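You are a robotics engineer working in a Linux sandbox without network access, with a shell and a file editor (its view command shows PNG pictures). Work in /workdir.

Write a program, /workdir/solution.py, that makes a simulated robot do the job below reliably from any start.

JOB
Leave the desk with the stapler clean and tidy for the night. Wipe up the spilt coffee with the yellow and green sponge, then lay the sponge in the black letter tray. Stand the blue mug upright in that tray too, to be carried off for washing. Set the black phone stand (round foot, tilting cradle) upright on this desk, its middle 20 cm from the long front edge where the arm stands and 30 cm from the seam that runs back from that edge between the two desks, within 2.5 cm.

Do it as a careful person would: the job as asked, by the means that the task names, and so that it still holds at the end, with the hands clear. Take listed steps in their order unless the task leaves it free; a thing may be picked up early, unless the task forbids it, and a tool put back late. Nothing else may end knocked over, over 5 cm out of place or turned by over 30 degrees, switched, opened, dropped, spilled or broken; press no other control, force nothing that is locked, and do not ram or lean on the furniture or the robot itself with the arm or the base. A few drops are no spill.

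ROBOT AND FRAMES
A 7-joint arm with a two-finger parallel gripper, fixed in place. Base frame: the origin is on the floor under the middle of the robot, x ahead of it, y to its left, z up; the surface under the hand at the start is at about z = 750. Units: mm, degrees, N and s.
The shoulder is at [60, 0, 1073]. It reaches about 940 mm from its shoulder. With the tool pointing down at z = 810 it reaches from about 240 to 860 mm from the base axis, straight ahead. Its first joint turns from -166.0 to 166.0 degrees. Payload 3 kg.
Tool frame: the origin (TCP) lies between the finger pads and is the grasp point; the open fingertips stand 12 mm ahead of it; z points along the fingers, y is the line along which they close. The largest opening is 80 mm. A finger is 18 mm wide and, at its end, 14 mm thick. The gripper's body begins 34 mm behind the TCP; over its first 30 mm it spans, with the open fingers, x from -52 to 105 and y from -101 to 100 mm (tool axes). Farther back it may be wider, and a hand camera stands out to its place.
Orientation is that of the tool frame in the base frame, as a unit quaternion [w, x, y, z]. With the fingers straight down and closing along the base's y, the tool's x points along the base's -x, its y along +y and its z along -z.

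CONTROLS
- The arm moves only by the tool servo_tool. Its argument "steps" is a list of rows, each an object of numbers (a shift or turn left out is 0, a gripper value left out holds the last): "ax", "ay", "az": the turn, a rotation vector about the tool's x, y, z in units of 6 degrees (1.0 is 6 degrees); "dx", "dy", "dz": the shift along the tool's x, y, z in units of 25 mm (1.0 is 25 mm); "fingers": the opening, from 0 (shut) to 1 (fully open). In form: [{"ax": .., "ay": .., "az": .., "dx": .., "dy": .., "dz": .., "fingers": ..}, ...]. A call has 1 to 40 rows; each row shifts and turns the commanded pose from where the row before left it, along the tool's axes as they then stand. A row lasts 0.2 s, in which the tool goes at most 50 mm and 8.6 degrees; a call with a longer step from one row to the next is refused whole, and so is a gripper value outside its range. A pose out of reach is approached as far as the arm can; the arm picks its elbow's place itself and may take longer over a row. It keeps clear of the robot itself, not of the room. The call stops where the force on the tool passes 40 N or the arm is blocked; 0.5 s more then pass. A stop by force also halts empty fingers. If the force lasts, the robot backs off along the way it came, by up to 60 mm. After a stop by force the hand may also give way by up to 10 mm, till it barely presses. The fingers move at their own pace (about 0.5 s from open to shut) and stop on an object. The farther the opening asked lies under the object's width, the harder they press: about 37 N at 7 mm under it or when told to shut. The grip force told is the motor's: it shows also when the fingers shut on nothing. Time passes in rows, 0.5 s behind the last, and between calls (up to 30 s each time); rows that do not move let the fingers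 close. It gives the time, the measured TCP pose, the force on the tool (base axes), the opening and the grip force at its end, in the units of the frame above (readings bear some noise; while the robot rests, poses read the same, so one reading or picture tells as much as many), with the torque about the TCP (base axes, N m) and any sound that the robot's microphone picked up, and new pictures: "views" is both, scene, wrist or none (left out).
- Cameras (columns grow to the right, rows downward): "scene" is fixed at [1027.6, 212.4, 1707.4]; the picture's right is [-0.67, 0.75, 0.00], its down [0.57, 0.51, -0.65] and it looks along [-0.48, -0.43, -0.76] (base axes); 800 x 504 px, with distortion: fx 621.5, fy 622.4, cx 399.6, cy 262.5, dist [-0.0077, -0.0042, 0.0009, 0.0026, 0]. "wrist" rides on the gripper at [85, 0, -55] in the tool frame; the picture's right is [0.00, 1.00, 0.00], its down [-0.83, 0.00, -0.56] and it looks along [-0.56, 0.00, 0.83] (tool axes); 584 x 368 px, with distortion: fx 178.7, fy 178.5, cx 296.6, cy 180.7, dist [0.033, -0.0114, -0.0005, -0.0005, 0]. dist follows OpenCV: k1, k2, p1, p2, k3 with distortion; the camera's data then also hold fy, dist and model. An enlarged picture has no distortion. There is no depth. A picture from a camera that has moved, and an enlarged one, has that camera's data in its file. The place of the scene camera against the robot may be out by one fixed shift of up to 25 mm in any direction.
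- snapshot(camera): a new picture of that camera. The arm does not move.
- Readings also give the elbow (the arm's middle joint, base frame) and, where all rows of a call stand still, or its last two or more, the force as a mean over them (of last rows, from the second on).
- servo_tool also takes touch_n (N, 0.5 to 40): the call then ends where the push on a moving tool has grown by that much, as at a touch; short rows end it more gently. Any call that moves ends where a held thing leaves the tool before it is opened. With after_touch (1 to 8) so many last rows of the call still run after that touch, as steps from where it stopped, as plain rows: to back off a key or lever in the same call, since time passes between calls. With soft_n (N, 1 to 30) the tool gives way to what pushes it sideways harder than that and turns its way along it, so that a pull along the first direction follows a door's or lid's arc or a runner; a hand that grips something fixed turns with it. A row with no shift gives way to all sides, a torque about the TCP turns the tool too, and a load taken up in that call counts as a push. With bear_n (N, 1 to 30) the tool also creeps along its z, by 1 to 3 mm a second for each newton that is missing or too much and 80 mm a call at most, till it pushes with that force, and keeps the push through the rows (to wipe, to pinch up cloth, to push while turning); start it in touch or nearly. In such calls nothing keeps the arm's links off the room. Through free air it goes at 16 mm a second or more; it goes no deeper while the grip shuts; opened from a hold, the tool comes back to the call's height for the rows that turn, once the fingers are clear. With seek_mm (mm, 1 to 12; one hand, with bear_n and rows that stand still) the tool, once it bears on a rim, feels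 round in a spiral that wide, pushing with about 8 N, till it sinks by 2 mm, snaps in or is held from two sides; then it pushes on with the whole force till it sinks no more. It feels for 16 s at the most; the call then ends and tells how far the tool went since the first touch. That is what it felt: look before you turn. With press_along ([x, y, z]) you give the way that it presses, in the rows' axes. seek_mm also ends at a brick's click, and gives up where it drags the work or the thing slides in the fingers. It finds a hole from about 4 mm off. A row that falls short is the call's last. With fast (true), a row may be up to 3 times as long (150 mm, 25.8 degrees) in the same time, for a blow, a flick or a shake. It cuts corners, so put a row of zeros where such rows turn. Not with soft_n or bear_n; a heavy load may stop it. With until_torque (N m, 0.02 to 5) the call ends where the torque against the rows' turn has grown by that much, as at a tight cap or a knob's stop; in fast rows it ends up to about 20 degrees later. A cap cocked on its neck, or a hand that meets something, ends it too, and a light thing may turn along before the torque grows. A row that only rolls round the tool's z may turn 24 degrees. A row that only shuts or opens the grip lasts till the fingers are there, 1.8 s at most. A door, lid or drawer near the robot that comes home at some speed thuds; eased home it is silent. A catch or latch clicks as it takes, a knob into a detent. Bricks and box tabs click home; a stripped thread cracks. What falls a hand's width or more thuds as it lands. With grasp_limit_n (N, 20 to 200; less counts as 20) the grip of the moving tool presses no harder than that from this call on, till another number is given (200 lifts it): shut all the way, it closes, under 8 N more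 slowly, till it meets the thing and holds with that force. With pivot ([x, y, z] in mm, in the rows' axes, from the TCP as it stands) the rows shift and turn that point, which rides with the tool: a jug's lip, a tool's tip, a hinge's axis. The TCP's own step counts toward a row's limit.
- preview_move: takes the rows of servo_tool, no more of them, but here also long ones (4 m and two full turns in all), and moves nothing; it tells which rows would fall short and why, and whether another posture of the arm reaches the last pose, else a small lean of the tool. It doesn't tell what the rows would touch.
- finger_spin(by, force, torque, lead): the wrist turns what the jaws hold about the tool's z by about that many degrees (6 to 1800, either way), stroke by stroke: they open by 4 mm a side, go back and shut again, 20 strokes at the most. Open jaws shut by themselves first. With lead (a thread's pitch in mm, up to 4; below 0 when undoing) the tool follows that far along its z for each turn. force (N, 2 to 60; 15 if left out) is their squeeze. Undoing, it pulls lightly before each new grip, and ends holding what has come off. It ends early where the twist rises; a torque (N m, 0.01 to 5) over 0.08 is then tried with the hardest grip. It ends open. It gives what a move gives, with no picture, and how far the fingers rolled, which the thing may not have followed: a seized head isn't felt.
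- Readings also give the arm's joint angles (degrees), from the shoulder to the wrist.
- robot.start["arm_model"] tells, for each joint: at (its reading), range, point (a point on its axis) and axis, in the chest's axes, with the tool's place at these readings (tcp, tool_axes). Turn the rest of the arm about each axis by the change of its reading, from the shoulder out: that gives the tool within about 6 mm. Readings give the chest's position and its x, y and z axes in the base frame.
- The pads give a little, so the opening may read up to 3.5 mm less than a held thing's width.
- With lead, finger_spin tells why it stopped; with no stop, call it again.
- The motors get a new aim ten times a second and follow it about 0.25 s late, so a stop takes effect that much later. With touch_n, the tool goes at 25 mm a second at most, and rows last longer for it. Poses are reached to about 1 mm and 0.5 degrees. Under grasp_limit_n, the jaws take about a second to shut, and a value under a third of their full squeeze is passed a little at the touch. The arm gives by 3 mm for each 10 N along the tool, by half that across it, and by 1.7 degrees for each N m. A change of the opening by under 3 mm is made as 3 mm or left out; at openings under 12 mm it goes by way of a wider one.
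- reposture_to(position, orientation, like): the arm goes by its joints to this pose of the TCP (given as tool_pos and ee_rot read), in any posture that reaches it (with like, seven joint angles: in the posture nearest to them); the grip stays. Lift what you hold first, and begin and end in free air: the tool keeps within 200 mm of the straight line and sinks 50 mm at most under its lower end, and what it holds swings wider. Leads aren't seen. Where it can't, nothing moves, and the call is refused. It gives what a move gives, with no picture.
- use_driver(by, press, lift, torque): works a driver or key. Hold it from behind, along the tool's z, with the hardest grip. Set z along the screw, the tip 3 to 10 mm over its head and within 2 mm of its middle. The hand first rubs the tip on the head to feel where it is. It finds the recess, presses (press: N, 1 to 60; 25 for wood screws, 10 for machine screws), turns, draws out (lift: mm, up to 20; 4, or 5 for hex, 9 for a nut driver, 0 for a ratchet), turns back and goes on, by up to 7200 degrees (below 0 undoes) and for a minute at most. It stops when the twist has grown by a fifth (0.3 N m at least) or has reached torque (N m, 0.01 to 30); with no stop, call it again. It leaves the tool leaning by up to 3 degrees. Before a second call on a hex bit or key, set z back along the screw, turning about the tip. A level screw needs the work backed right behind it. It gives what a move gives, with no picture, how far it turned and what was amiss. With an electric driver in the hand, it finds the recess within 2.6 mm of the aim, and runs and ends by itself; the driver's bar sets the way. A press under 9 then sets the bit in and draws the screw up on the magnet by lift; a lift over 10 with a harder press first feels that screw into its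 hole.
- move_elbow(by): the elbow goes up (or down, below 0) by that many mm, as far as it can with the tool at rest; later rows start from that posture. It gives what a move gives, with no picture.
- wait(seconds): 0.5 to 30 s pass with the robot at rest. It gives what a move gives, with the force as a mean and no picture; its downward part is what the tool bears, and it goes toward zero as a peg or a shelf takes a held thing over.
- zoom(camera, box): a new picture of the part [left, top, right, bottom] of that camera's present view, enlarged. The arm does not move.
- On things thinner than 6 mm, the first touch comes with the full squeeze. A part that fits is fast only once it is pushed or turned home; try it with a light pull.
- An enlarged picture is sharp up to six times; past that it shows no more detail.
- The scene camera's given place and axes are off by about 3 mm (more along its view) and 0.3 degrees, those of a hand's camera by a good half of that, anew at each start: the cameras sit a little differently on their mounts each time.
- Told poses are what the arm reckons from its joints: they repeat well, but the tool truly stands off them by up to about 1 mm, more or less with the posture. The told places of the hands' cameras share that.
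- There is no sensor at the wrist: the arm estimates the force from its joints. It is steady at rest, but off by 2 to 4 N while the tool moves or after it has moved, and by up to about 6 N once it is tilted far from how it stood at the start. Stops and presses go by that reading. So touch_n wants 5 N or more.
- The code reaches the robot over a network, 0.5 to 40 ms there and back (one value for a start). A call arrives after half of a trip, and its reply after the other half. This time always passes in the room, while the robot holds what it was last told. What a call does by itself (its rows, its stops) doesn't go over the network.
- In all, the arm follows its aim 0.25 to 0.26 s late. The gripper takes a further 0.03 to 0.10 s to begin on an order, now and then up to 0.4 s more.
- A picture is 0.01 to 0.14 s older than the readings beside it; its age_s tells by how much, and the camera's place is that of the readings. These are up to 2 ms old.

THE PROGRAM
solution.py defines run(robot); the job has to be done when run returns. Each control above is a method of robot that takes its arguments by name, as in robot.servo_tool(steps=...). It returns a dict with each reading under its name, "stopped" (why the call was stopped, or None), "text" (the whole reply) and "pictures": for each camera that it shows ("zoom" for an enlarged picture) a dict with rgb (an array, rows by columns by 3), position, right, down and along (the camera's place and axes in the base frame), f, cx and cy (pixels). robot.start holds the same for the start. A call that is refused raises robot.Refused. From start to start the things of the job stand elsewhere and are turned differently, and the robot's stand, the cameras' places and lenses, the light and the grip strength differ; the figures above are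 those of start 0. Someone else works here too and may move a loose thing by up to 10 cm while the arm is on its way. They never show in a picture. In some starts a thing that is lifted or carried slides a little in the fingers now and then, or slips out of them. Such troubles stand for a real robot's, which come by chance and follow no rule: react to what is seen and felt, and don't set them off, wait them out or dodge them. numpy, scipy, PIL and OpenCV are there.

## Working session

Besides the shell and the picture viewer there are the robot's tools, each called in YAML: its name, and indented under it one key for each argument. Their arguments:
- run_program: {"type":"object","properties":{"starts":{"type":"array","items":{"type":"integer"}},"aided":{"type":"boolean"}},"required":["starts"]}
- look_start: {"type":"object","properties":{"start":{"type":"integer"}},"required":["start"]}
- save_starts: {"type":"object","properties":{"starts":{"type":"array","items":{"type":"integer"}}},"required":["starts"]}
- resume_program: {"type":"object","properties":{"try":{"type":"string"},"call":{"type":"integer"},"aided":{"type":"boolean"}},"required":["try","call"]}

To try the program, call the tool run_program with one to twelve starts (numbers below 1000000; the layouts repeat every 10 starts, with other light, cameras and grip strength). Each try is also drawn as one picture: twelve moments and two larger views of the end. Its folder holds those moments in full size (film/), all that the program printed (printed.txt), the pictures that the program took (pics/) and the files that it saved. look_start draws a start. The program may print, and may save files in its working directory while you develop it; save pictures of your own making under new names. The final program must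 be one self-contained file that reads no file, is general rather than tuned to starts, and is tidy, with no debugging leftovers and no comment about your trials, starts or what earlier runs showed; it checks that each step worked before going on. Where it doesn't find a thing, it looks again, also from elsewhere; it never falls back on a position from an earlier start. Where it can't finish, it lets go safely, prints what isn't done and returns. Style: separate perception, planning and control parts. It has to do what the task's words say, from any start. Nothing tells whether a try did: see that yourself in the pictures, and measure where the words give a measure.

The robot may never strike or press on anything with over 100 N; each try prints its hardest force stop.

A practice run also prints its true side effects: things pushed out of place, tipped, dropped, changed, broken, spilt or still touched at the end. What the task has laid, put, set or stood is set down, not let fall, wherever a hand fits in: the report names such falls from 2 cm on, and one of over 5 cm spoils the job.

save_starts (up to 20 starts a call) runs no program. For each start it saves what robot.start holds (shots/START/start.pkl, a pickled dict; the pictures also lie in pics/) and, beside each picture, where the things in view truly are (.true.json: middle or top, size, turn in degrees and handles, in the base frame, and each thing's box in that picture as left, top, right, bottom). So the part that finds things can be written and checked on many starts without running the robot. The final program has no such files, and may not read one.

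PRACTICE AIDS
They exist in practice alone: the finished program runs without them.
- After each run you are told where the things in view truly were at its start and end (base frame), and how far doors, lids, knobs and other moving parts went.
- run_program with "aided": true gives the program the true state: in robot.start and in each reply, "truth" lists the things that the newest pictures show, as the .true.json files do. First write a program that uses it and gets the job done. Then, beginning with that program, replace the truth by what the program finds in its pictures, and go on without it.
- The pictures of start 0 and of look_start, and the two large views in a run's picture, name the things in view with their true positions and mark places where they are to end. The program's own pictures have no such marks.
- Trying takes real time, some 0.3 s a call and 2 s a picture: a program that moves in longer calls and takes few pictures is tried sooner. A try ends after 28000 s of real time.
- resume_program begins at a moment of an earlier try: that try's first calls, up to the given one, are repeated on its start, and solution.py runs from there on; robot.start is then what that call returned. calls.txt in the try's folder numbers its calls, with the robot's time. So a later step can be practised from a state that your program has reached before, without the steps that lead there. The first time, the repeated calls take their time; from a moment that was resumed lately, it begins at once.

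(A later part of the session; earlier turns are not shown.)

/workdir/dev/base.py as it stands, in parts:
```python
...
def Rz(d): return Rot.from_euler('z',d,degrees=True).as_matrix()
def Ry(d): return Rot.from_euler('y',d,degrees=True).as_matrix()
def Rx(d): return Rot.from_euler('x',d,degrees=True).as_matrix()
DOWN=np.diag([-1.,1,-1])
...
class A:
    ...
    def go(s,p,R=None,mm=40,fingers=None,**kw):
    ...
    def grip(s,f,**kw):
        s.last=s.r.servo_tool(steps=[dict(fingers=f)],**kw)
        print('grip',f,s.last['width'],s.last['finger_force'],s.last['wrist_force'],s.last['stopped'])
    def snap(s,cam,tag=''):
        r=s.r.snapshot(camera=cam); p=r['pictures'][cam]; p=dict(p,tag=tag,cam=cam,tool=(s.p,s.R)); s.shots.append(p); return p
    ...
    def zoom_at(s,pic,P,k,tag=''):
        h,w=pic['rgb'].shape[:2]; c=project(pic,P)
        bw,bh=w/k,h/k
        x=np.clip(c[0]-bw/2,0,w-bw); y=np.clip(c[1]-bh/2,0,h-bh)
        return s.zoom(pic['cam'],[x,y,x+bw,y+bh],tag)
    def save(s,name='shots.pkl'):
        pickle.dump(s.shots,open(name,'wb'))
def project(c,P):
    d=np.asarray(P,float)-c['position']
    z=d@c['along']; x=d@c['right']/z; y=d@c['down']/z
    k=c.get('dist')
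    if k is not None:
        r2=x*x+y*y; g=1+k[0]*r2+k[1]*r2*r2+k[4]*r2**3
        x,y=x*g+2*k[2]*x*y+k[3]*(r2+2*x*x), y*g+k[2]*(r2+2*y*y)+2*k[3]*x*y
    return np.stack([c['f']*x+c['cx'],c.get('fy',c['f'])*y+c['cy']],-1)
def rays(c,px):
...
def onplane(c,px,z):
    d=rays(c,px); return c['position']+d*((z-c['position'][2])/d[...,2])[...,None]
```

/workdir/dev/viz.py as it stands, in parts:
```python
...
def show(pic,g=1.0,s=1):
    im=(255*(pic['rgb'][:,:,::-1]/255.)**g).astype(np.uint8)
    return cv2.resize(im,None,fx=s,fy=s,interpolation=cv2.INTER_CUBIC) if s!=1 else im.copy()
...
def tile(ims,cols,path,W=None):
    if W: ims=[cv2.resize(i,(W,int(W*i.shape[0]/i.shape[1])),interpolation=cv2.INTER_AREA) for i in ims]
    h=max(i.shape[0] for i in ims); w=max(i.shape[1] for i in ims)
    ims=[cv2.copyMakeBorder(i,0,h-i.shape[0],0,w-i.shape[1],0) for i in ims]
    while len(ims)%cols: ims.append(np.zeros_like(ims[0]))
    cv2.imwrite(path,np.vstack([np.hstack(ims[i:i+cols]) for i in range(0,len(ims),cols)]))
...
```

View /workdir/dev/t.png

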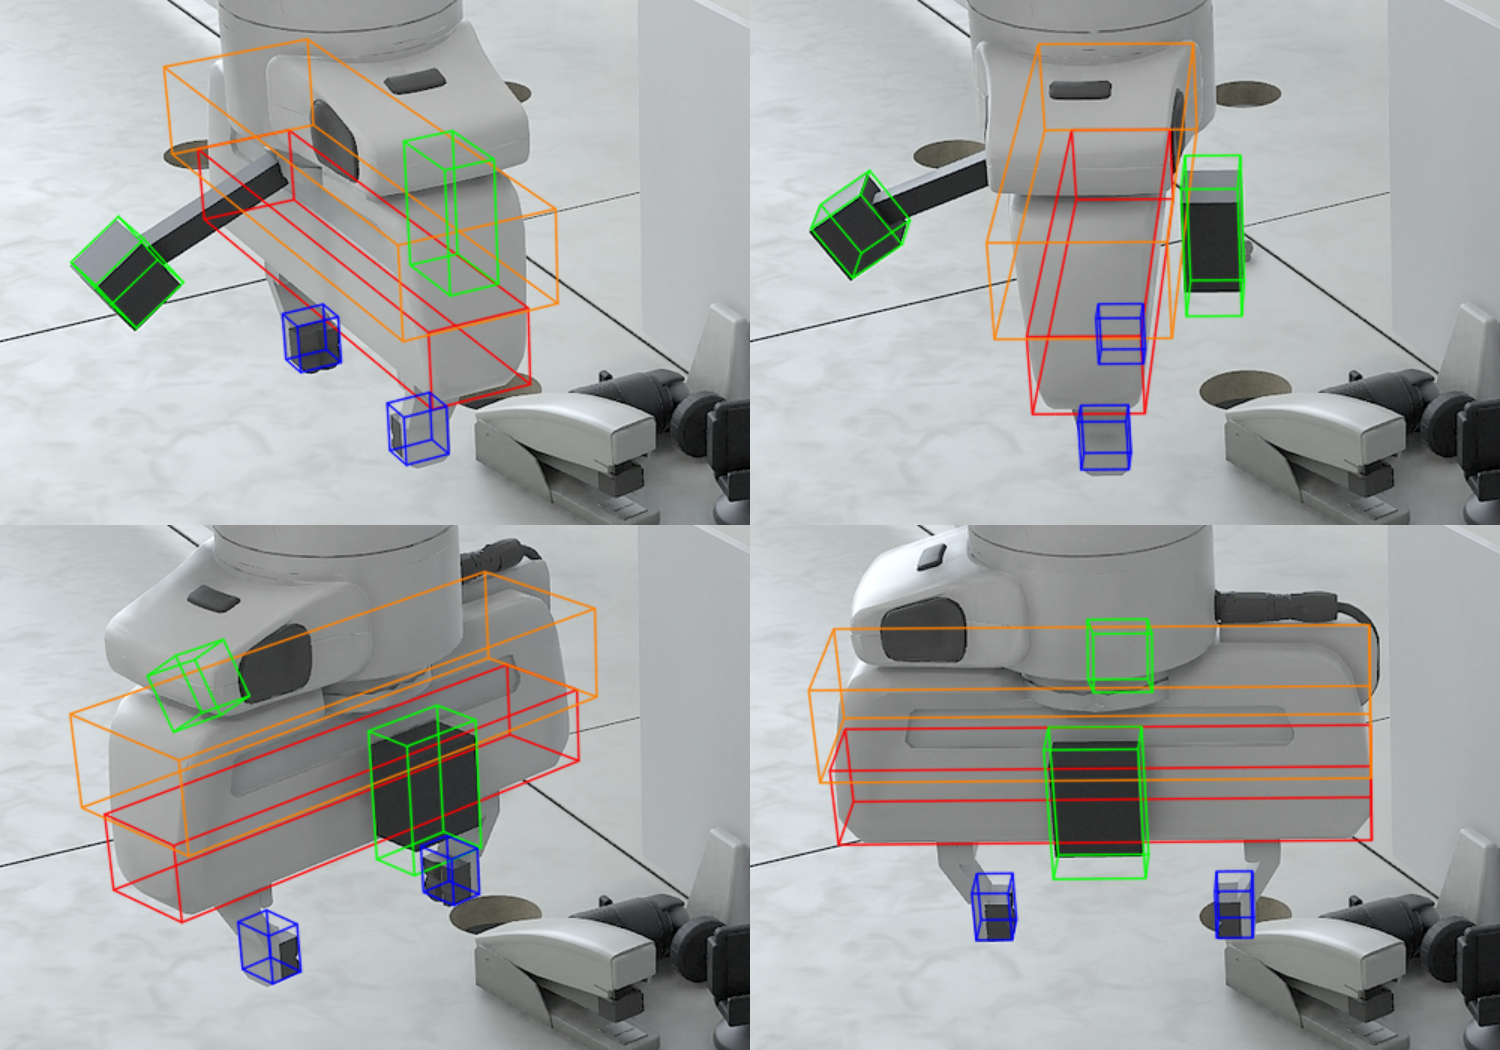

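```bash
cd /workdir; cat >> dev/base.py <<'E'

SH=np.array([60,0,1073.])
def azim(p): return np.degrees(np.arctan2(p[1]-SH[1],p[0]-SH[0]))
def ori(yaw,tilt=0,toward=None):
    toward=yaw if toward is None else toward
    return Rz(toward)@Ry(-tilt)@Rz(yaw-toward)@DOWN
def split(R):
    z=R[:,2]; ax=np.cross([0,0,-1],z); s=np.linalg.norm(ax)
    sw=ax/max(s,1e-9)*np.arctan2(s,-z[2])
    F=Rot.from_rotvec(-sw).as_matrix()@R@DOWN
    return sw,np.degrees(np.arctan2(F[1,0],F[0,0]))
def wrap(a,lo=-180): return (a-lo)%360+lo
def path(p0,R0,p1,R1,mm=40,deg=7.5):
    s0,y0=split(R0); s1,y1=split(R1)
    a0=azim(p0); a1=a0+wrap(azim(p1)-a0)
    y0=a0+wrap(y0-a0,-135); y1=a1+wrap(y1-a1,-135)
    n=max(1,int(np.ceil(max(np.linalg.norm(p1-p0)/mm,np.hypot(y1-y0,1.3*np.degrees(np.linalg.norm(s1-s0)))/deg))))
    return [(p0+(p1-p0)*t,Rot.from_rotvec(s0+(s1-s0)*t).as_matrix()@Rz(y0+(y1-y0)*t)@DOWN) for t in np.linspace(0,1,n+1)]
def to_rows(poses):
    rows=[]
    for (p0,R0),(p1,R1) in zip(poses,poses[1:]):
        d=R0.T@(p1-p0)/25; a=np.degrees(Rot.from_matrix(R0.T@R1).as_rotvec())/6
        rows.append(dict(zip(['dx','dy','dz','ax','ay','az'],map(float,[*d,*a]))))
    return rows
def rows_between(p0,R0,p1,R1,mm=40): return to_rows(path(p0,R0,p1,R1,mm))
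def stretch(p,R):
    v=p-207*R[:,2]-SH; a=v@R[:,2]; b=np.linalg.norm(v-a*R[:,2]); return np.hypot(a,b-88)
CAM=np.array([85,0,-55.]); CAMAX=np.array([-0.5615,0,0.8275])
def truth(robot,name):
    return [t for t in robot.start['truth'] if t['name']==name][0]
E
cat > dev/e2.py <<'E'
def run(robot):
    a=A(robot)
    S=np.array([809,-201,778.])
    a.go([560,-150,1100],ori(-15))
    for th in [20,30,40,50]:
        for r in [840,860,870,880,890,900]:
            p=SH*[1,1,0]+Rz(-20)@[r,0,800]; R=ori(-20,th)
            t=robot.preview_move(steps=rows_between(a.p,a.R,p,R))['text']
            if stretch(p,R)>695 and stretch(p,R)<730: print(th,r,'%.0f'%stretch(p,R),t[:170])
    def view(cam,yaw,tilt,toward,targets):
        R=ori(yaw,tilt,toward); a.go(np.array(cam)-R@CAM,R)
        w=a.snap('wrist')
        for P,k,tag in targets: a.zoom_at(w,np.array(P,float),k,tag)
    st=(736,-124,780)
    view([450,-200,1250],-20,-10,None,[((850,-100,900),2,'part'),((850,-750,900),2,'part')])
    view([700,-200,1150],0,0,None,[(S,6,'stand'),(st,3,'stapler')])
    view([660,-330,1000],30,0,None,[(S,4,'stand'),(st,3,'stapler')])
    view([640,-220,930],0,5,None,[(S,3,'stand'),(st,2,'stapler')])
    view([660,-100,1050],-20,0,None,[(S,5,'stand'),(st,3,'stapler')])
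    view([650,0,1000],-30,0,None,[(S,5,'stand'),(st,3,'stapler')])
    view([560,-240,950],0,10,None,[(S,4,'stand'),(st,3,'stapler')])
    view([560,-280,830],0,25,None,[(S,4,'stand'),(st,3,'stapler'),((716,-421,800),3,'mug')])
    view([560,-280,1050],0,0,None,[])
    view([620,-400,1100],-20,0,None,[((716,-421,800),3,'mug')])
    view([300,-480,1200],-60,-15,None,[((368,-584,780),1.6,'tray')])
    view([300,-250,1050],-40,-15,None,[((363,-295,770),3,'sponge'),((368,-584,780),1.6,'tray')])
    a.save()
E
cat dev/base.py dev/e2.py > solution.py
```

```text
(no output)
```

run_program:
  starts: [12]

```text
start 12: the program ran to its end; ended at 25 s after 70 calls; force stops 0; side effects: sponge was laid on the spill, not wiped over it; picture: runs/004_start12/film.png
truly, at the start (base frame, mm): sponge middle [363.0, -295.0, 766.0]; letter tray top [368.0, -584.0, 754.0], turned 172.0 degrees; mug middle [716.0, -421.0, 797.0], turned 165.0 degrees; phone stand middle [809.0, -201.0, 760.0], turned -14.0 degrees; front right desk top [540.0, -400.0, 750.0], turned -90.0 degrees; stapler arm middle [736.0, -126.0, 792.0], turned to 0.0 degrees (shut 0.0, open 7.0); staple magazine middle [736.0, -123.0, 771.0], turned to -0.0 degrees (shut 0.0, open 6.0); stapler middle [736.0, -124.0, 763.0], turned -80.0 degrees; camera ball head middle [793.0, -89.0, 767.0], turned -90.0 degrees; phone stand cradle middle [808.0, -196.0, 787.0], turned to 0.0 degrees (shut 0.0, open 50.0)
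truly, at the end (base frame, mm): sponge middle [363.0, -295.0, 766.0]; letter tray top [368.0, -584.0, 754.0], turned 172.0 degrees; mug middle [716.0, -421.0, 797.0], turned 165.0 degrees; phone stand middle [809.0, -201.0, 760.0], turned -14.0 degrees; front right desk top [540.0, -400.0, 750.0], turned -90.0 degrees; letter tray middle [368.0, -584.0, 782.0], turned 172.0 degrees
truly, parts that move: stapler arm turns from 0 (shut) to 7 (open) degrees: 0 at the start, 0 to 0 on the way, 0 at the end; staple magazine turns from 0 (shut) to 6 (open) degrees: -0 at the start, -0 to -0 on the way, -0 at the end; phone stand cradle turns from 0 (shut) to 50 (open) degrees: 0 at the start, 0 to 0 on the way, 0 at the end; ball head thumb screw turns from 0 (shut) to 180 (open) degrees: 0 at the start, 0 to 0 on the way, 0 at the end; ball head camera plate turns from 0 (shut) to 120 (open) degrees: -0 at the start, -0 to -0 on the way, -0 at the end; clamp jaw slides from 0 (shut) to 32 (open) mm: -0 at the start, -0 to -0 on the way, -0 at the end
go [ 560 -150 1100] err [ 0.   0.2 -0.6] ang 0.37 None F [-1.8, -2.3, -1.5] q [1.3, -5.7, -17.4, 120.6, -2.0, 65.1, -0.2] t 1.6
20 840 695 every row is in reach
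20 860 715 every row is in reach
20 870 725 would fall short: row 12 (row 12: the arm is stretched; short by 8.0 mm and 0.0 degrees; no clear posture reaches the last pose from here)
30 870 704 every row is in reach
30 880 714 every row is in reach
30 890 724 would fall short: row 12 (row 12: the arm is stretched; short by 6.0 mm and 0.0 degrees; no clear posture reaches the last pose from here)
40 880 701 every row is in reach
40 890 710 every row is in reach
40 900 720 every row is in reach
50 880 696 every row is in reach
50 890 706 every row is in reach
50 900 716 every row is in reach
go [ 519.7 -225.4 1181.1] err [-0.19  0.66  0.02] ang 0.51 None F [-1.0, -2.8, 0.0] q [-3.2, -3.2, -21.9, 104.1, -1.9, 88.4, -4.9] t 2.8
go [ 785. -200. 1095.] err [-0.4 -1.5  1. ] ang 0.49 None F [-2.6, -0.7, -0.1] q [-7.8, 43.6, -14.7, 51.1, 10.2, 86.4, -18.9] t 5.7
go [ 733.6 -287.5  945. ] err [-0.71 -0.3  -0.9 ] ang 0.35 None F [1.0, -3.0, 1.0] q [-15.3, 40.6, -10.6, 78.2, 7.6, 61.8, -57.3] t 7.4
go [ 729.5 -220.   882.6] err [1.13 1.   0.58] ang 0.24 None F [-3.8, -2.1, 1.1] q [-5.8, 38.7, -14.8, 93.2, 15.4, 45.5, -27.6] t 9.7
go [ 739.9 -129.1  995. ] err [-0.07 -0.73 -0.5 ] ang 0.26 None F [-1.1, -2.2, -1.1] q [5.3, 30.6, -19.8, 88.7, 11.0, 62.5, 3.0] t 11.0
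go [723.6 -42.5 945. ] err [-0.41 -0.3   0.7 ] ang 0.21 None F [-1.9, -2.7, 1.4] q [13.0, 29.0, -19.2, 98.8, 11.5, 54.3, 19.4] t 12.2
go [ 653.3 -240.   910.6] err [ 0.84  0.9  -0.6 ] ang 0.65 None F [-1.7, -1.3, 0.6] q [-7.0, 24.5, -15.9, 113.9, 18.7, 34.3, -36.3] t 13.9
go [ 660.3 -280.   816.1] err [-0.78 -1.   -0.28] ang 0.51 None F [-1.9, -1.8, 0.5] q [-27.5, 36.6, 5.4, 113.4, 42.6, 9.4, -64.4] t 15.3
go [ 645. -280.  995.] err [ 1.   0.  -1.2] ang 0.43 None F [-0.8, -1.5, 0.4] q [-7.7, 23.0, -20.2, 100.3, 8.9, 58.7, -31.3] t 17.6
go [ 699.9 -429.1 1045. ] err [-0.77  0.27  2.2 ] ang 0.32 None F [-0.2, -1.3, -0.5] q [-23.1, 49.3, -21.5, 49.8, 16.2, 83.0, -19.2] t 19.9
go [ 333.9 -538.8 1124.9] err [-0.43 -0.52 -0.67] ang 0.04 None F [-1.3, -1.3, 0.9] q [-32.1, 22.9, -38.6, 82.7, 11.4, 94.1, -11.0] t 22.6
go [ 352.  -293.6  974.9] err [0.01 0.83 0.23] ang 0.44 None F [-1.8, -3.0, 0.2] q [-15.2, -8.2, -29.1, 139.7, -5.7, 62.4, -0.6] t 24.7
```

```bash
cd /workdir/dev; cat > v1.py <<'E'
from viz import *
S=pickle.load(open('../runs/004_start12/shots.pkl','rb'))
for i,s in enumerate(S): print(i,s['cam'],s['tag'],s['position'],end=' | ')
st=[s for s in S if s['tag']=='stand']
ims=[show(s,0.5) for s in st]+[show(S[0]),show(S[1])]
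tile(ims,3,'t.png')
E
python3 v1.py
```

```text
0 wrist  [ 448.  -199.2 1249.6] | 1 zoomwrist part [ 448.  -199.2 1249.6] | 2 zoomwrist part [ 447.9 -199.3 1249.5] | 3 wrist  [ 698.3 -200.9 1150.8] | 4 zoomwrist stand [ 698.3 -200.9 1150.8] | 5 zoomwrist stapler [ 698.3 -200.9 1150.8] | 6 wrist  [ 658.5 -331.   999.3] | 7 zoomwrist stand [ 658.5 -331.   999.3] | 8 zoomwrist stapler [ 658.5 -331.1  999.2] | 9 wrist  [ 640.1 -219.   930.7] | 10 zoomwrist stand [ 640.3 -219.1  930.7] | 11 zoomwrist stapler [ 640.4 -219.2  930.7] | 12 wrist  [ 658.7 -100.  1049.3] | 13 zoomwrist stand [ 658.7 -100.  1049.3] | 14 zoomwrist stapler [ 658.7 -100.  1049.3] | 15 wrist  [ 648.9    0.3 1000.5] | 16 zoomwrist stand [ 648.9    0.4 1000.6] | 17 zoomwrist stapler [ 648.9    0.5 1000.7] | 18 wrist  [ 559.6 -240.2  948.9] | 19 zoomwrist stand [ 559.6 -240.2  948.9] | 20 zoomwrist stapler [ 559.5 -240.4  948.9] | 21 wrist  [ 558.3 -280.   829. ] | 22 zoomwrist stand [ 558.2 -280.   829. ] | 23 zoomwrist stapler [ 558.2 -279.9  829. ] | 24 zoomwrist mug [ 558.2 -279.9  829. ] | 25 wrist  [ 560.1 -280.1 1049.4] | 26 wrist  [ 618.2 -398.6 1101.7] | 27 zoomwrist mug [ 618.2 -398.6 1101.7] | 28 wrist  [ 299.1 -479.5 1199.5] | 29 zoomwrist tray [ 299.1 -479.5 1199.5] | 30 wrist  [ 298.7 -248.4 1050.3] | 31 zoomwrist sponge [ 298.8 -248.5 1050.3] | 32 zoomwrist tray [ 298.8 -248.6 1050.3] | 
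```

View /workdir/dev/t.png

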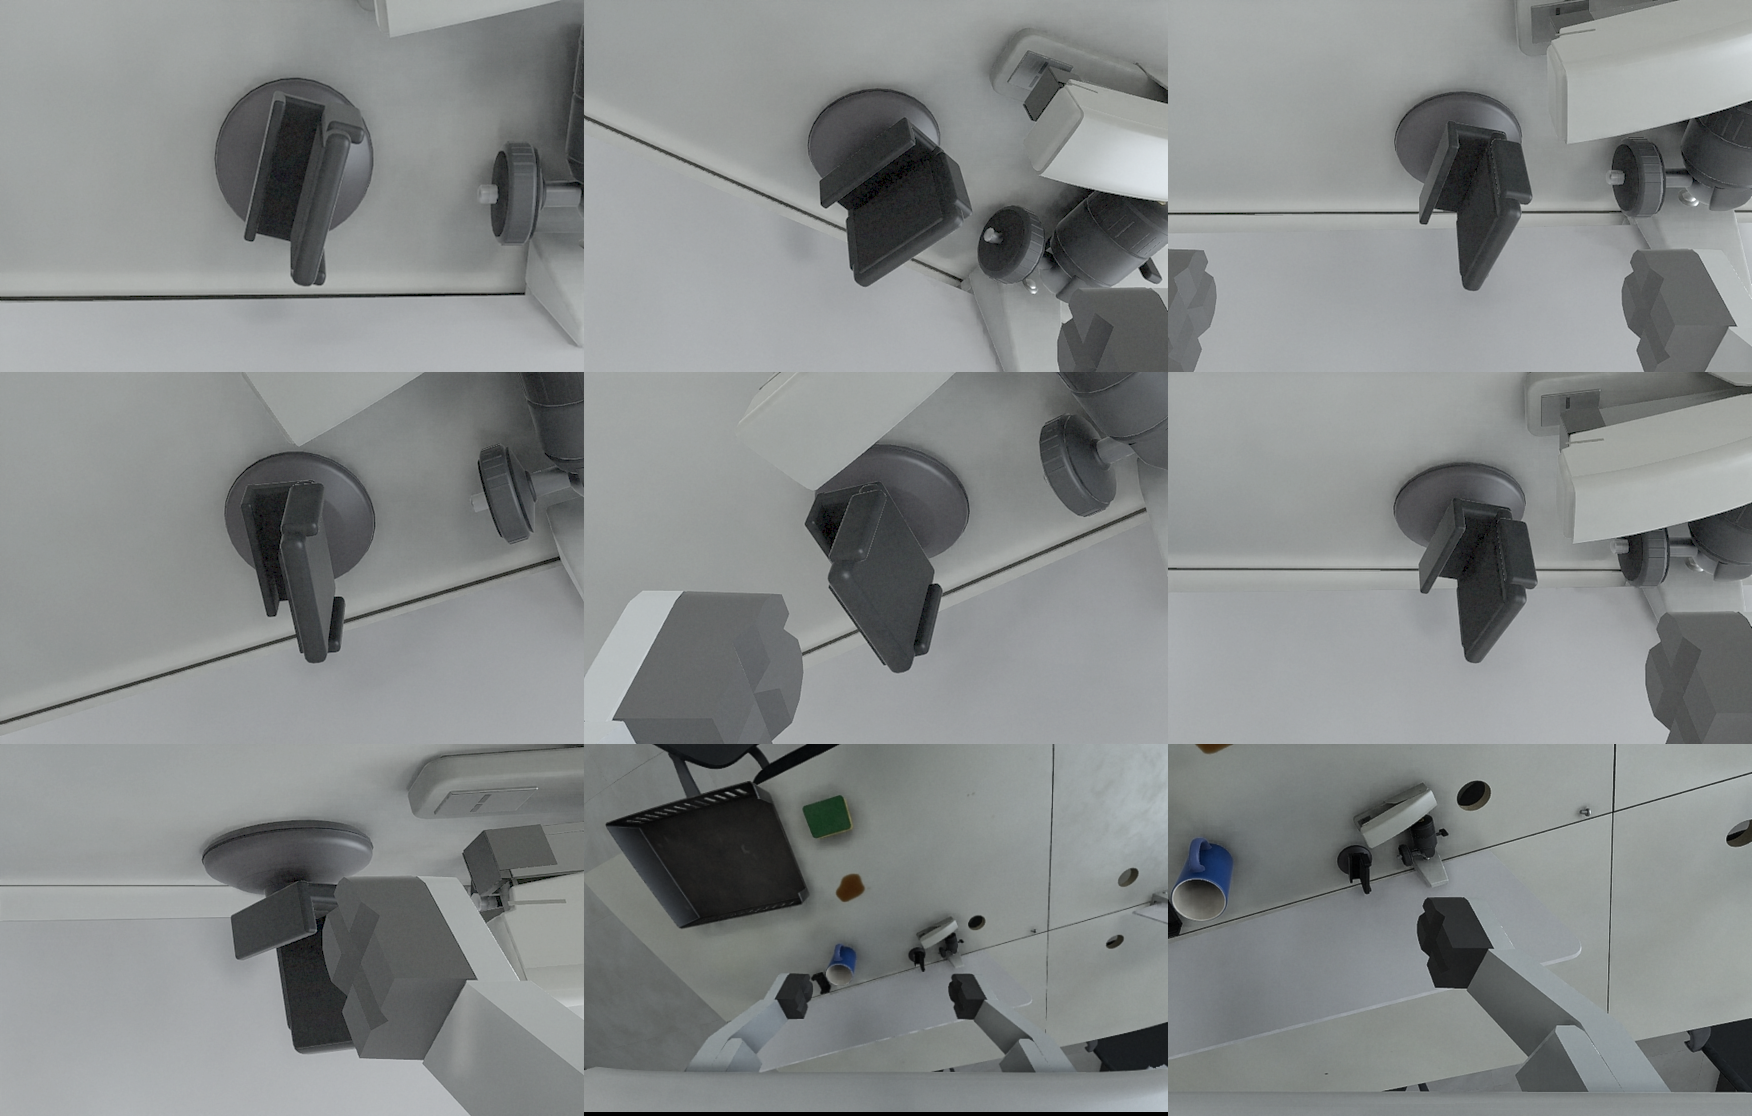

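```bash
cd /workdir/dev; cat > fit_stand.py <<'E'
from viz import *
from scipy.optimize import minimize, least_squares
S=pickle.load(open('../runs/004_start12/shots.pkl','rb'))
st=[s for s in S if s['tag']=='stand'][:7]
def box(lo,hi): return np.array(list(itertools.product(*zip(lo,hi))),float)
def ring(r,z): 
    t=np.linspace(0,2*np.pi,40,endpoint=False); return np.c_[r*np.cos(t),r*np.sin(t),np.full(40,z)]
names=dict(rf=28.3,hf=3.5,r2=12,h2=9,lean=8,w=24.5,y0=2,y1=8.5,z1=46,z0=2,ly0=-17,ly1=-13,lz=15,sz=6,lw=24.5,ew=28,ey0=1,ey1=12,ez0=12,ez1=38,X=809,Y=-201,yaw=-14,cx=0,cy=0,cz=0,rx=0,ry=0,rz=0)
keys=list(names)
def parts(m):
    C=[box([-m['w'],m['y0'],m['z0']],[m['w'],m['y1'],m['z1']]),box([-m['lw'],m['ly0'],m['z0']],[m['lw'],m['ly1'],m['lz']]),box([-m['lw'],m['ly0'],m['z0']],[m['lw'],m['y1'],m['sz']]),
       box([m['ew']-5,m['ey0'],m['ez0']],[m['ew'],m['ey1'],m['ez1']]),box([-m['ew'],m['ey0'],m['ez0']],[-m['ew']+5,m['ey1'],m['ez1']])]
    C=[c@Rx(-m['lean']).T+[0,0,20] for c in C]
    return C+[np.vstack([ring(m['rf'],0),ring(m['rf'],m['hf']),ring(m['r2'],m['h2'])]),np.vstack([ring(7,5),ring(7,22)])]
def camfix(s,m):
    p,R=s['tool']; D=R@Rot.from_rotvec(np.radians([m['rx'],m['ry'],m['rz']])/10).as_matrix()@R.T
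    return dict(s,position=s['position']+R@[m['cx'],m['cy'],m['cz']],right=D@s['right'],down=D@s['down'],along=D@s['along'])
masks=[]
for s in st:
    g=cv2.GaussianBlur(s['rgb'].astype(np.float32).mean(2),(0,0),0.7)
    m=np.clip((68-g)/20+0.5,0,1); masks.append(m)
def render(s,m):
    im=np.zeros(s['rgb'].shape[:2],np.uint8); c=camfix(s,m)
    for P in parts(m):
        q=project(c,P@Rz(m['yaw']).T+[m['X'],m['Y'],750])
        cv2.fillConvexPoly(im,cv2.convexHull(np.round(q*16).astype(np.int32)),255,cv2.LINE_AA,4)
    return im/255.
W=[cv2.dilate((render(s,names)>0).astype(np.uint8),np.ones((31,31)))>0 for s in st]
W[6][130:,320:]=0; W[4][:130,:340]=0; W[2][:,365:]=0; W[5][:,372:]=0;W[1][:,392:]=0
def res(v):
    m=dict(zip(keys,v)); r=[cv2.GaussianBlur(render(s,m)-k,(0,0),1.5)[w][::3] for s,k,w in zip(st,masks,W)]
    return np.r_[np.concatenate(r),np.array([m[k] for k in('cx','cy','cz','rx','ry','rz')])*1.0,(m['X']-809)*3,(m['Y']+201)*3,(v-v0)*0.15]
v0=np.array([names[k] for k in keys],float); v=v0.copy()
for it in range(12):
    r=res(v); J=np.stack([(res(v+e*0.4)-res(v-e*0.4))/0.8 for e in np.eye(len(v))],1)
    v=v-np.linalg.solve(J.T@J+np.eye(len(v))*0.5,J.T@r)
print(r@r); m=dict(zip(keys,v.round(1).tolist())); print(m)
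ims=[]
for s in st:
    im=show(s,0.5); c=camfix(s,m)
    for P in parts(m):
        q=project(c,P@Rz(m['yaw']).T+[m['X'],m['Y'],750]); cv2.polylines(im,[cv2.convexHull(np.round(q*16).astype(np.int32))],True,(0,0,255),1,cv2.LINE_AA,4)
    ims.append(im[50:330,160:420])
tile([cv2.resize(i,None,fx=1.4,fy=1.4) for i in ims],4,'t.png')
# partition
print('seam',[onplane(camfix(st[i],m),np.array(p,float),750) for i,p in [(0,(100,297)),(1,(100,163)),(3,(100,318)),(5,(100,198)),(6,(100,142))]])
for i,p in [(2,(100,229)),(5,(100,214)),(6,(100,175))]:
    c=camfix(st[i],m); d=rays(c,np.array(p,float)); print('bottom edge',i,[(x,round((c['position']+d*(x-c['position'][0])/d[0])[2],1)) for x in (845,850,855,860)])
E
python3 fit_stand.py
```

```text
1800.2662708841012
{'rf': 29.9, 'hf': 5.1, 'r2': 16.2, 'h2': 13.1, 'lean': -0.4, 'w': 22.6, 'y0': 4.4, 'y1': 11.8, 'z1': 42.6, 'z0': -0.0, 'ly0': -12.5, 'ly1': -8.9, 'lz': 14.3, 'sz': 5.6, 'lw': 22.4, 'ew': 26.6, 'ey0': 8.8, 'ey1': 15.8, 'ez0': 7.0, 'ez1': 34.8, 'X': 808.2, 'Y': -200.5, 'yaw': -14.1, 'cx': -0.3, 'cy': -0.4, 'cz': -0.8, 'rx': 0.1, 'ry': -1.1, 'rz': -0.6}
seam [array([ 861.5, -276.7,  750. ]), array([ 862.91, -266.06,  750.  ]), array([ 860.44, -319.75,  750.  ]), array([ 862.71, -289.75,  750.  ]), array([ 861.55, -262.49,  750.  ])]
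bottom edge 2 [(845, np.float64(773.5)), (850, np.float64(769.6)), (855, np.float64(765.7)), (860, np.float64(761.9))]
bottom edge 5 [(845, np.float64(770.2)), (850, np.float64(767.1)), (855, np.float64(763.9)), (860, np.float64(760.8))]
bottom edge 6 [(845, np.float64(767.0)), (850, np.float64(765.9)), (855, np.float64(764.8)), (860, np.float64(763.7))]
```

View /workdir/dev/t.png

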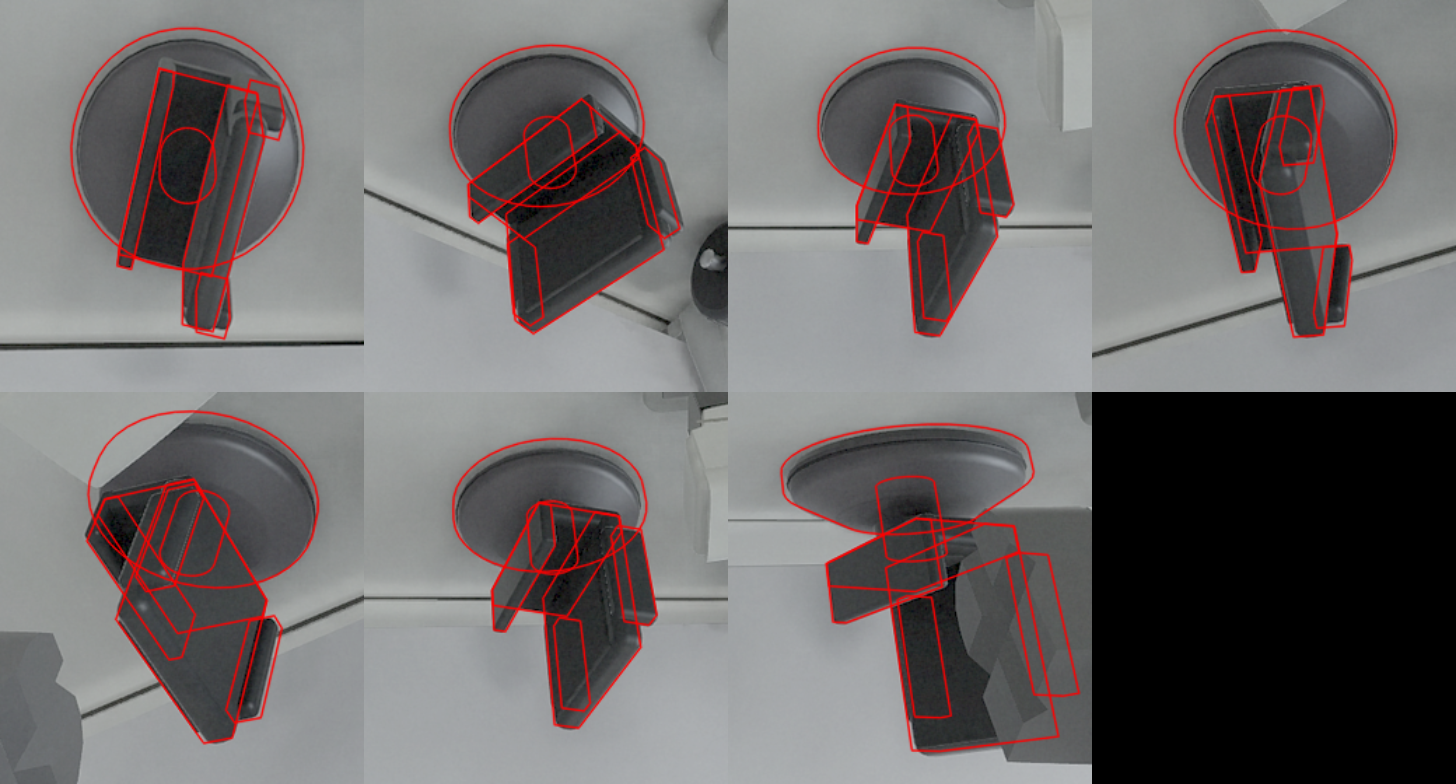

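```bash
cd /workdir/dev; cat >> viz.py <<'E'
def ortho(c,x0,x1,y0,y1,res,z=750):
    xs=np.arange(x1,x0,-res); ys=np.arange(y1,y0,-res)
    X,Y=np.meshgrid(xs,ys,indexing='ij'); P=np.stack([X,Y,np.full_like(X,z)],-1).astype(float)
    d=P-c['position']; zz=d@c['along']; ok=(zz>1)&(np.hypot(d@c['right'],d@c['down'])<2.0*zz)
    q=project(c,P).astype(np.float32); q[~ok]=-10
    return cv2.remap(c['rgb'][:,:,::-1].copy(),q[...,0],q[...,1],cv2.INTER_LINEAR)
E
cat > v2.py <<'E'
from viz import *
S=pickle.load(open('../runs/004_start12/shots.pkl','rb'))
ims=[]
for i in (0,28):
    o=ortho(S[i],0,1000,-1150,450,2.)
    for x in (250,856): cv2.line(o,(0,(1000-x)//2),(20,(1000-x)//2),(0,0,255))
    for y in (200,-1000): cv2.line(o,((450-y)//2,0),((450-y)//2,20),(0,0,255))
    ims.append(o)
ims+= [show(S[i],0.6,1.37) for i in (29,2)]
tile(ims,2,'t.png')
o=ortho(S[30],200,300,-100,0,0.5).mean((1,2)); print('edge',300-0.5*(np.argmax(np.abs(np.diff(o)))+.5))
o=ortho(S[30],200,300,100,180,0.5).mean((1,2)); print('edge',300-0.5*(np.argmax(np.abs(np.diff(o)))+.5))
for i in (30,0,25):
  for x in (400,550,750):
    o=ortho(S[i],x,x+50,150,250,0.5).mean((0,2)); print('seam',i,x,250-0.5*np.argmin(o))
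tile([show(S[i],0.8) for i in (5,8,11,14,20,23,24,27,31)],3,'t2.png')
E
python3 v2.py
```

```text
edge 250.75
edge 299.75
seam 30 400 250.0
seam 30 550 250.0
seam 30 750 250.0
seam 0 400 201.5
seam 0 550 201.5
seam 0 750 200.0
seam 25 400 250.0
seam 25 550 250.0
seam 25 750 201.5
```

View /workdir/dev/t.png

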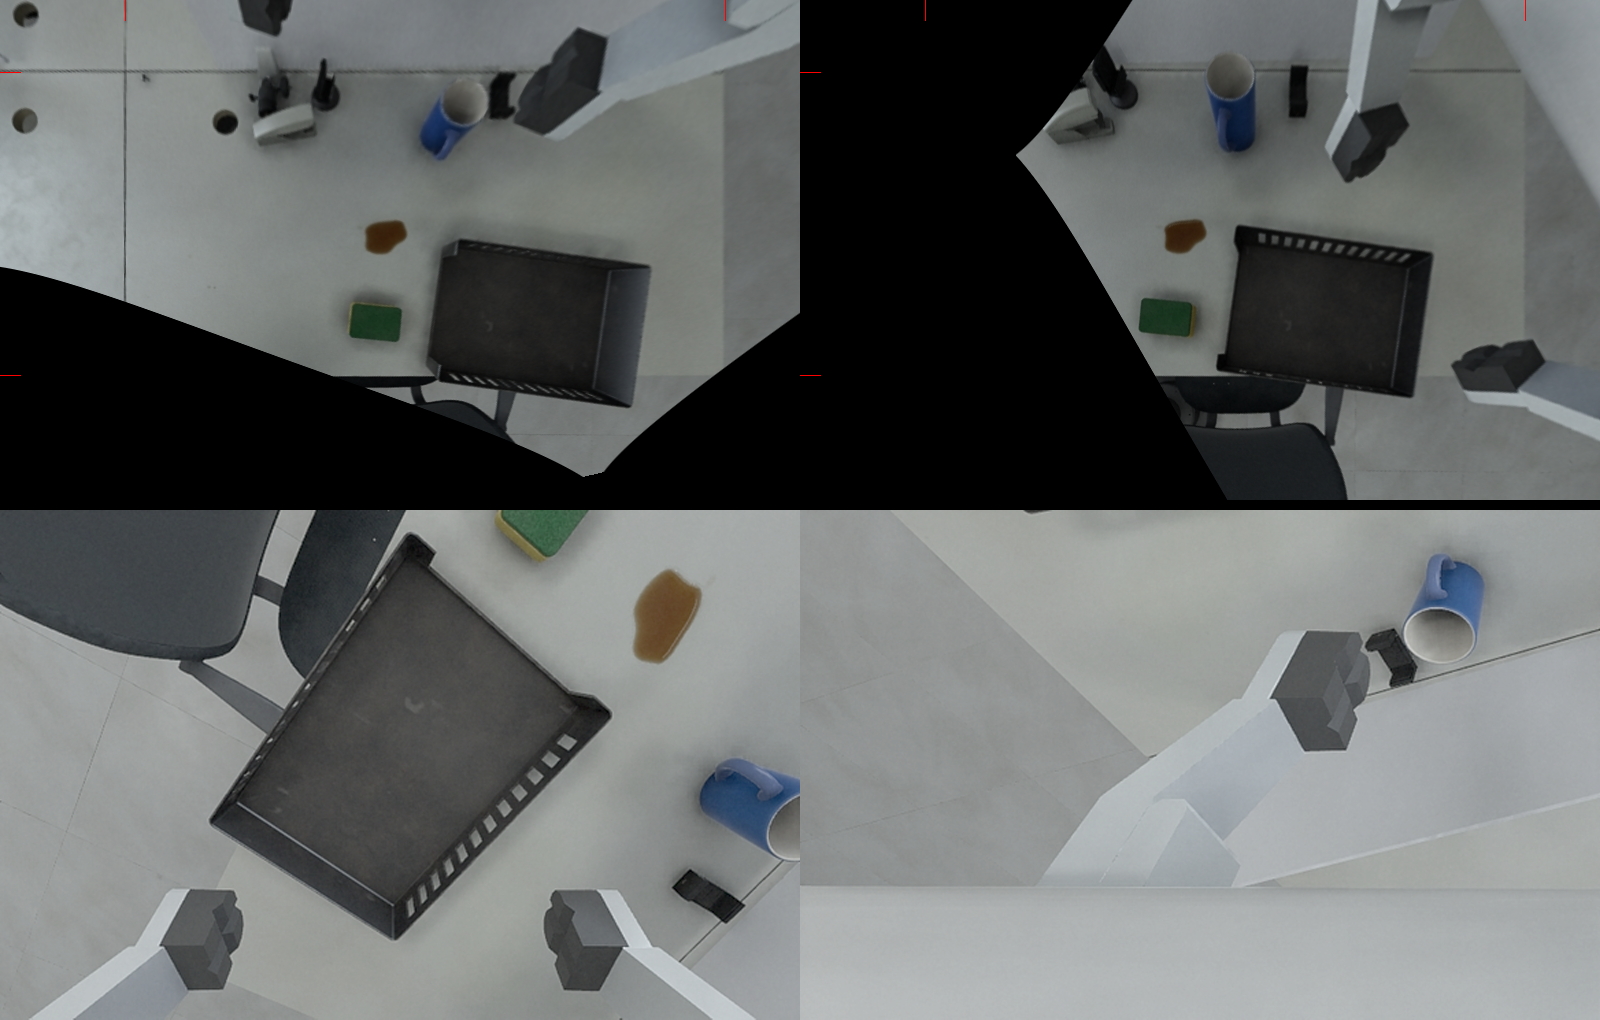

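View /workdir/dev/t2.png

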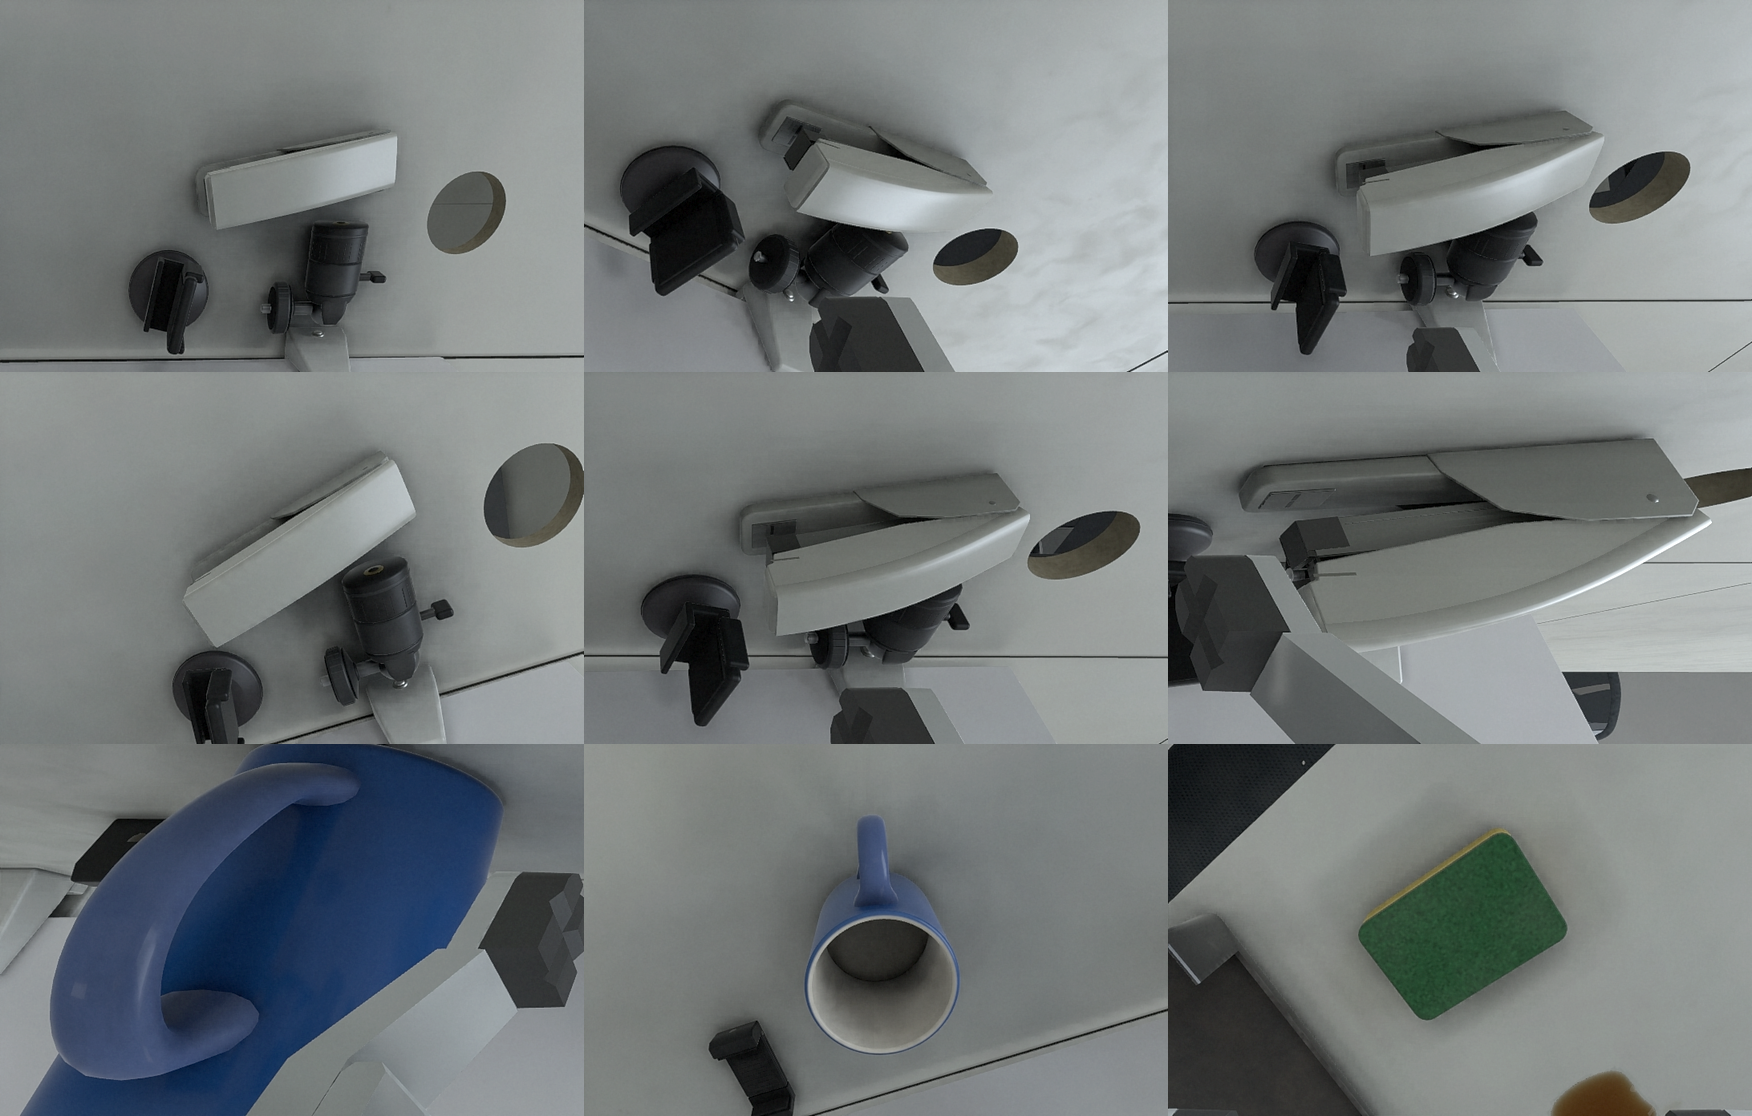

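```bash
cd /workdir/dev; cat > v3.py <<'E'
from viz import *
d=pickle.load(open('../shots/2/start.pkl','rb'))['pictures']['scene']; d=dict(d,position=d['position']+[2,-15,-16])
def atx(c,p,x):
    r=rays(c,np.array(p,float)); return c['position']+r*(x-c['position'][0])/r[0]
for n,p in [('top',(450,113)),('top',(600,187)),('left',(394,130)),('right',(658,270)),('clamptop',(602,285)),('clamptop',(412,158))]: print(n,atx(d,p,858))
S=pickle.load(open('../runs/004_start12/shots.pkl','rb'))
print(atx(S[1],(100,291),858),atx(S[1],(412,200),858),atx(S[2],(500,228),858))
o=ortho(S[28],400,650,-450,-200,1.).astype(int); m=(o[...,2]-o[...,0])>35; m&=o[...,2]>o[...,1]+10; i,j=np.nonzero(m); print(650-i.mean(),-200-j.mean(),m.sum(),650-i.min(),650-i.max(),-200-j.min(),-200-j.max())
E
python3 v3.py
cat > e3.py <<'E'
def run(robot):
    a=A(robot)
    R=ori(-96)
    C=np.array([363,-295,772.])
    a.go([450,-200,1000],R)
    a.go(C+[0,0,80],R); a.snap('wrist','pre')
    a.go(C,R,mm=15,touch_n=8); a.snap('wrist','down')
    for f in [0.75,0.7,0.65,0.6,0.55,0.5]: a.grip(f)
    sc=a.snap('scene'); a.zoom_at(sc,C,5,'s'); a.snap('wrist','gripped')
    a.go(C+[0,0,60],R,mm=15); a.snap('wrist','lifted')
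    P=np.array([530,-320,772.])
    R=ori(-90)
    def look():
        a.go(a.p+[0,0,60],R,mm=20)
        a.go(P+[0,120,130],R)
        w=a.snap('wrist'); a.zoom_at(w,P-[0,0,22],2,'spill')
    look()
    for k in range(3):
        a.go(P+[-80,0,30],R); a.go(P+[-80,0,8],R,mm=10)
        print('tare',robot.wait(seconds=0.5)['wrist_force'])
        a.go(P+[-80,0,-8],R,mm=3,touch_n=6)
        a.go(a.p+[80,0,0],R,mm=10,bear_n=6)
        sc=a.snap('scene'); a.zoom_at(sc,P,4,'s')
        a.go(a.p+[80,0,0],R,mm=10,bear_n=6)
        print(a.last['text'])
        look()
    a.save()
E
cat base.py e3.py > ../solution.py
```

```text
top [ 858.   -227.65  960.57]
top [ 858.   -654.64  972.57]
left [858.     4.11 842.19]
right [ 858.   -795.39  890.67]
clamptop [ 858.   -697.92  802.83]
clamptop [858.   -80.15 800.27]
[ 858.   -363.54  972.08] [858.     8.72 952.01] [ 858.   -409.33  969.94]
529.0118835412953 -316.8351158645276 3366 556 499 -282 -358
```

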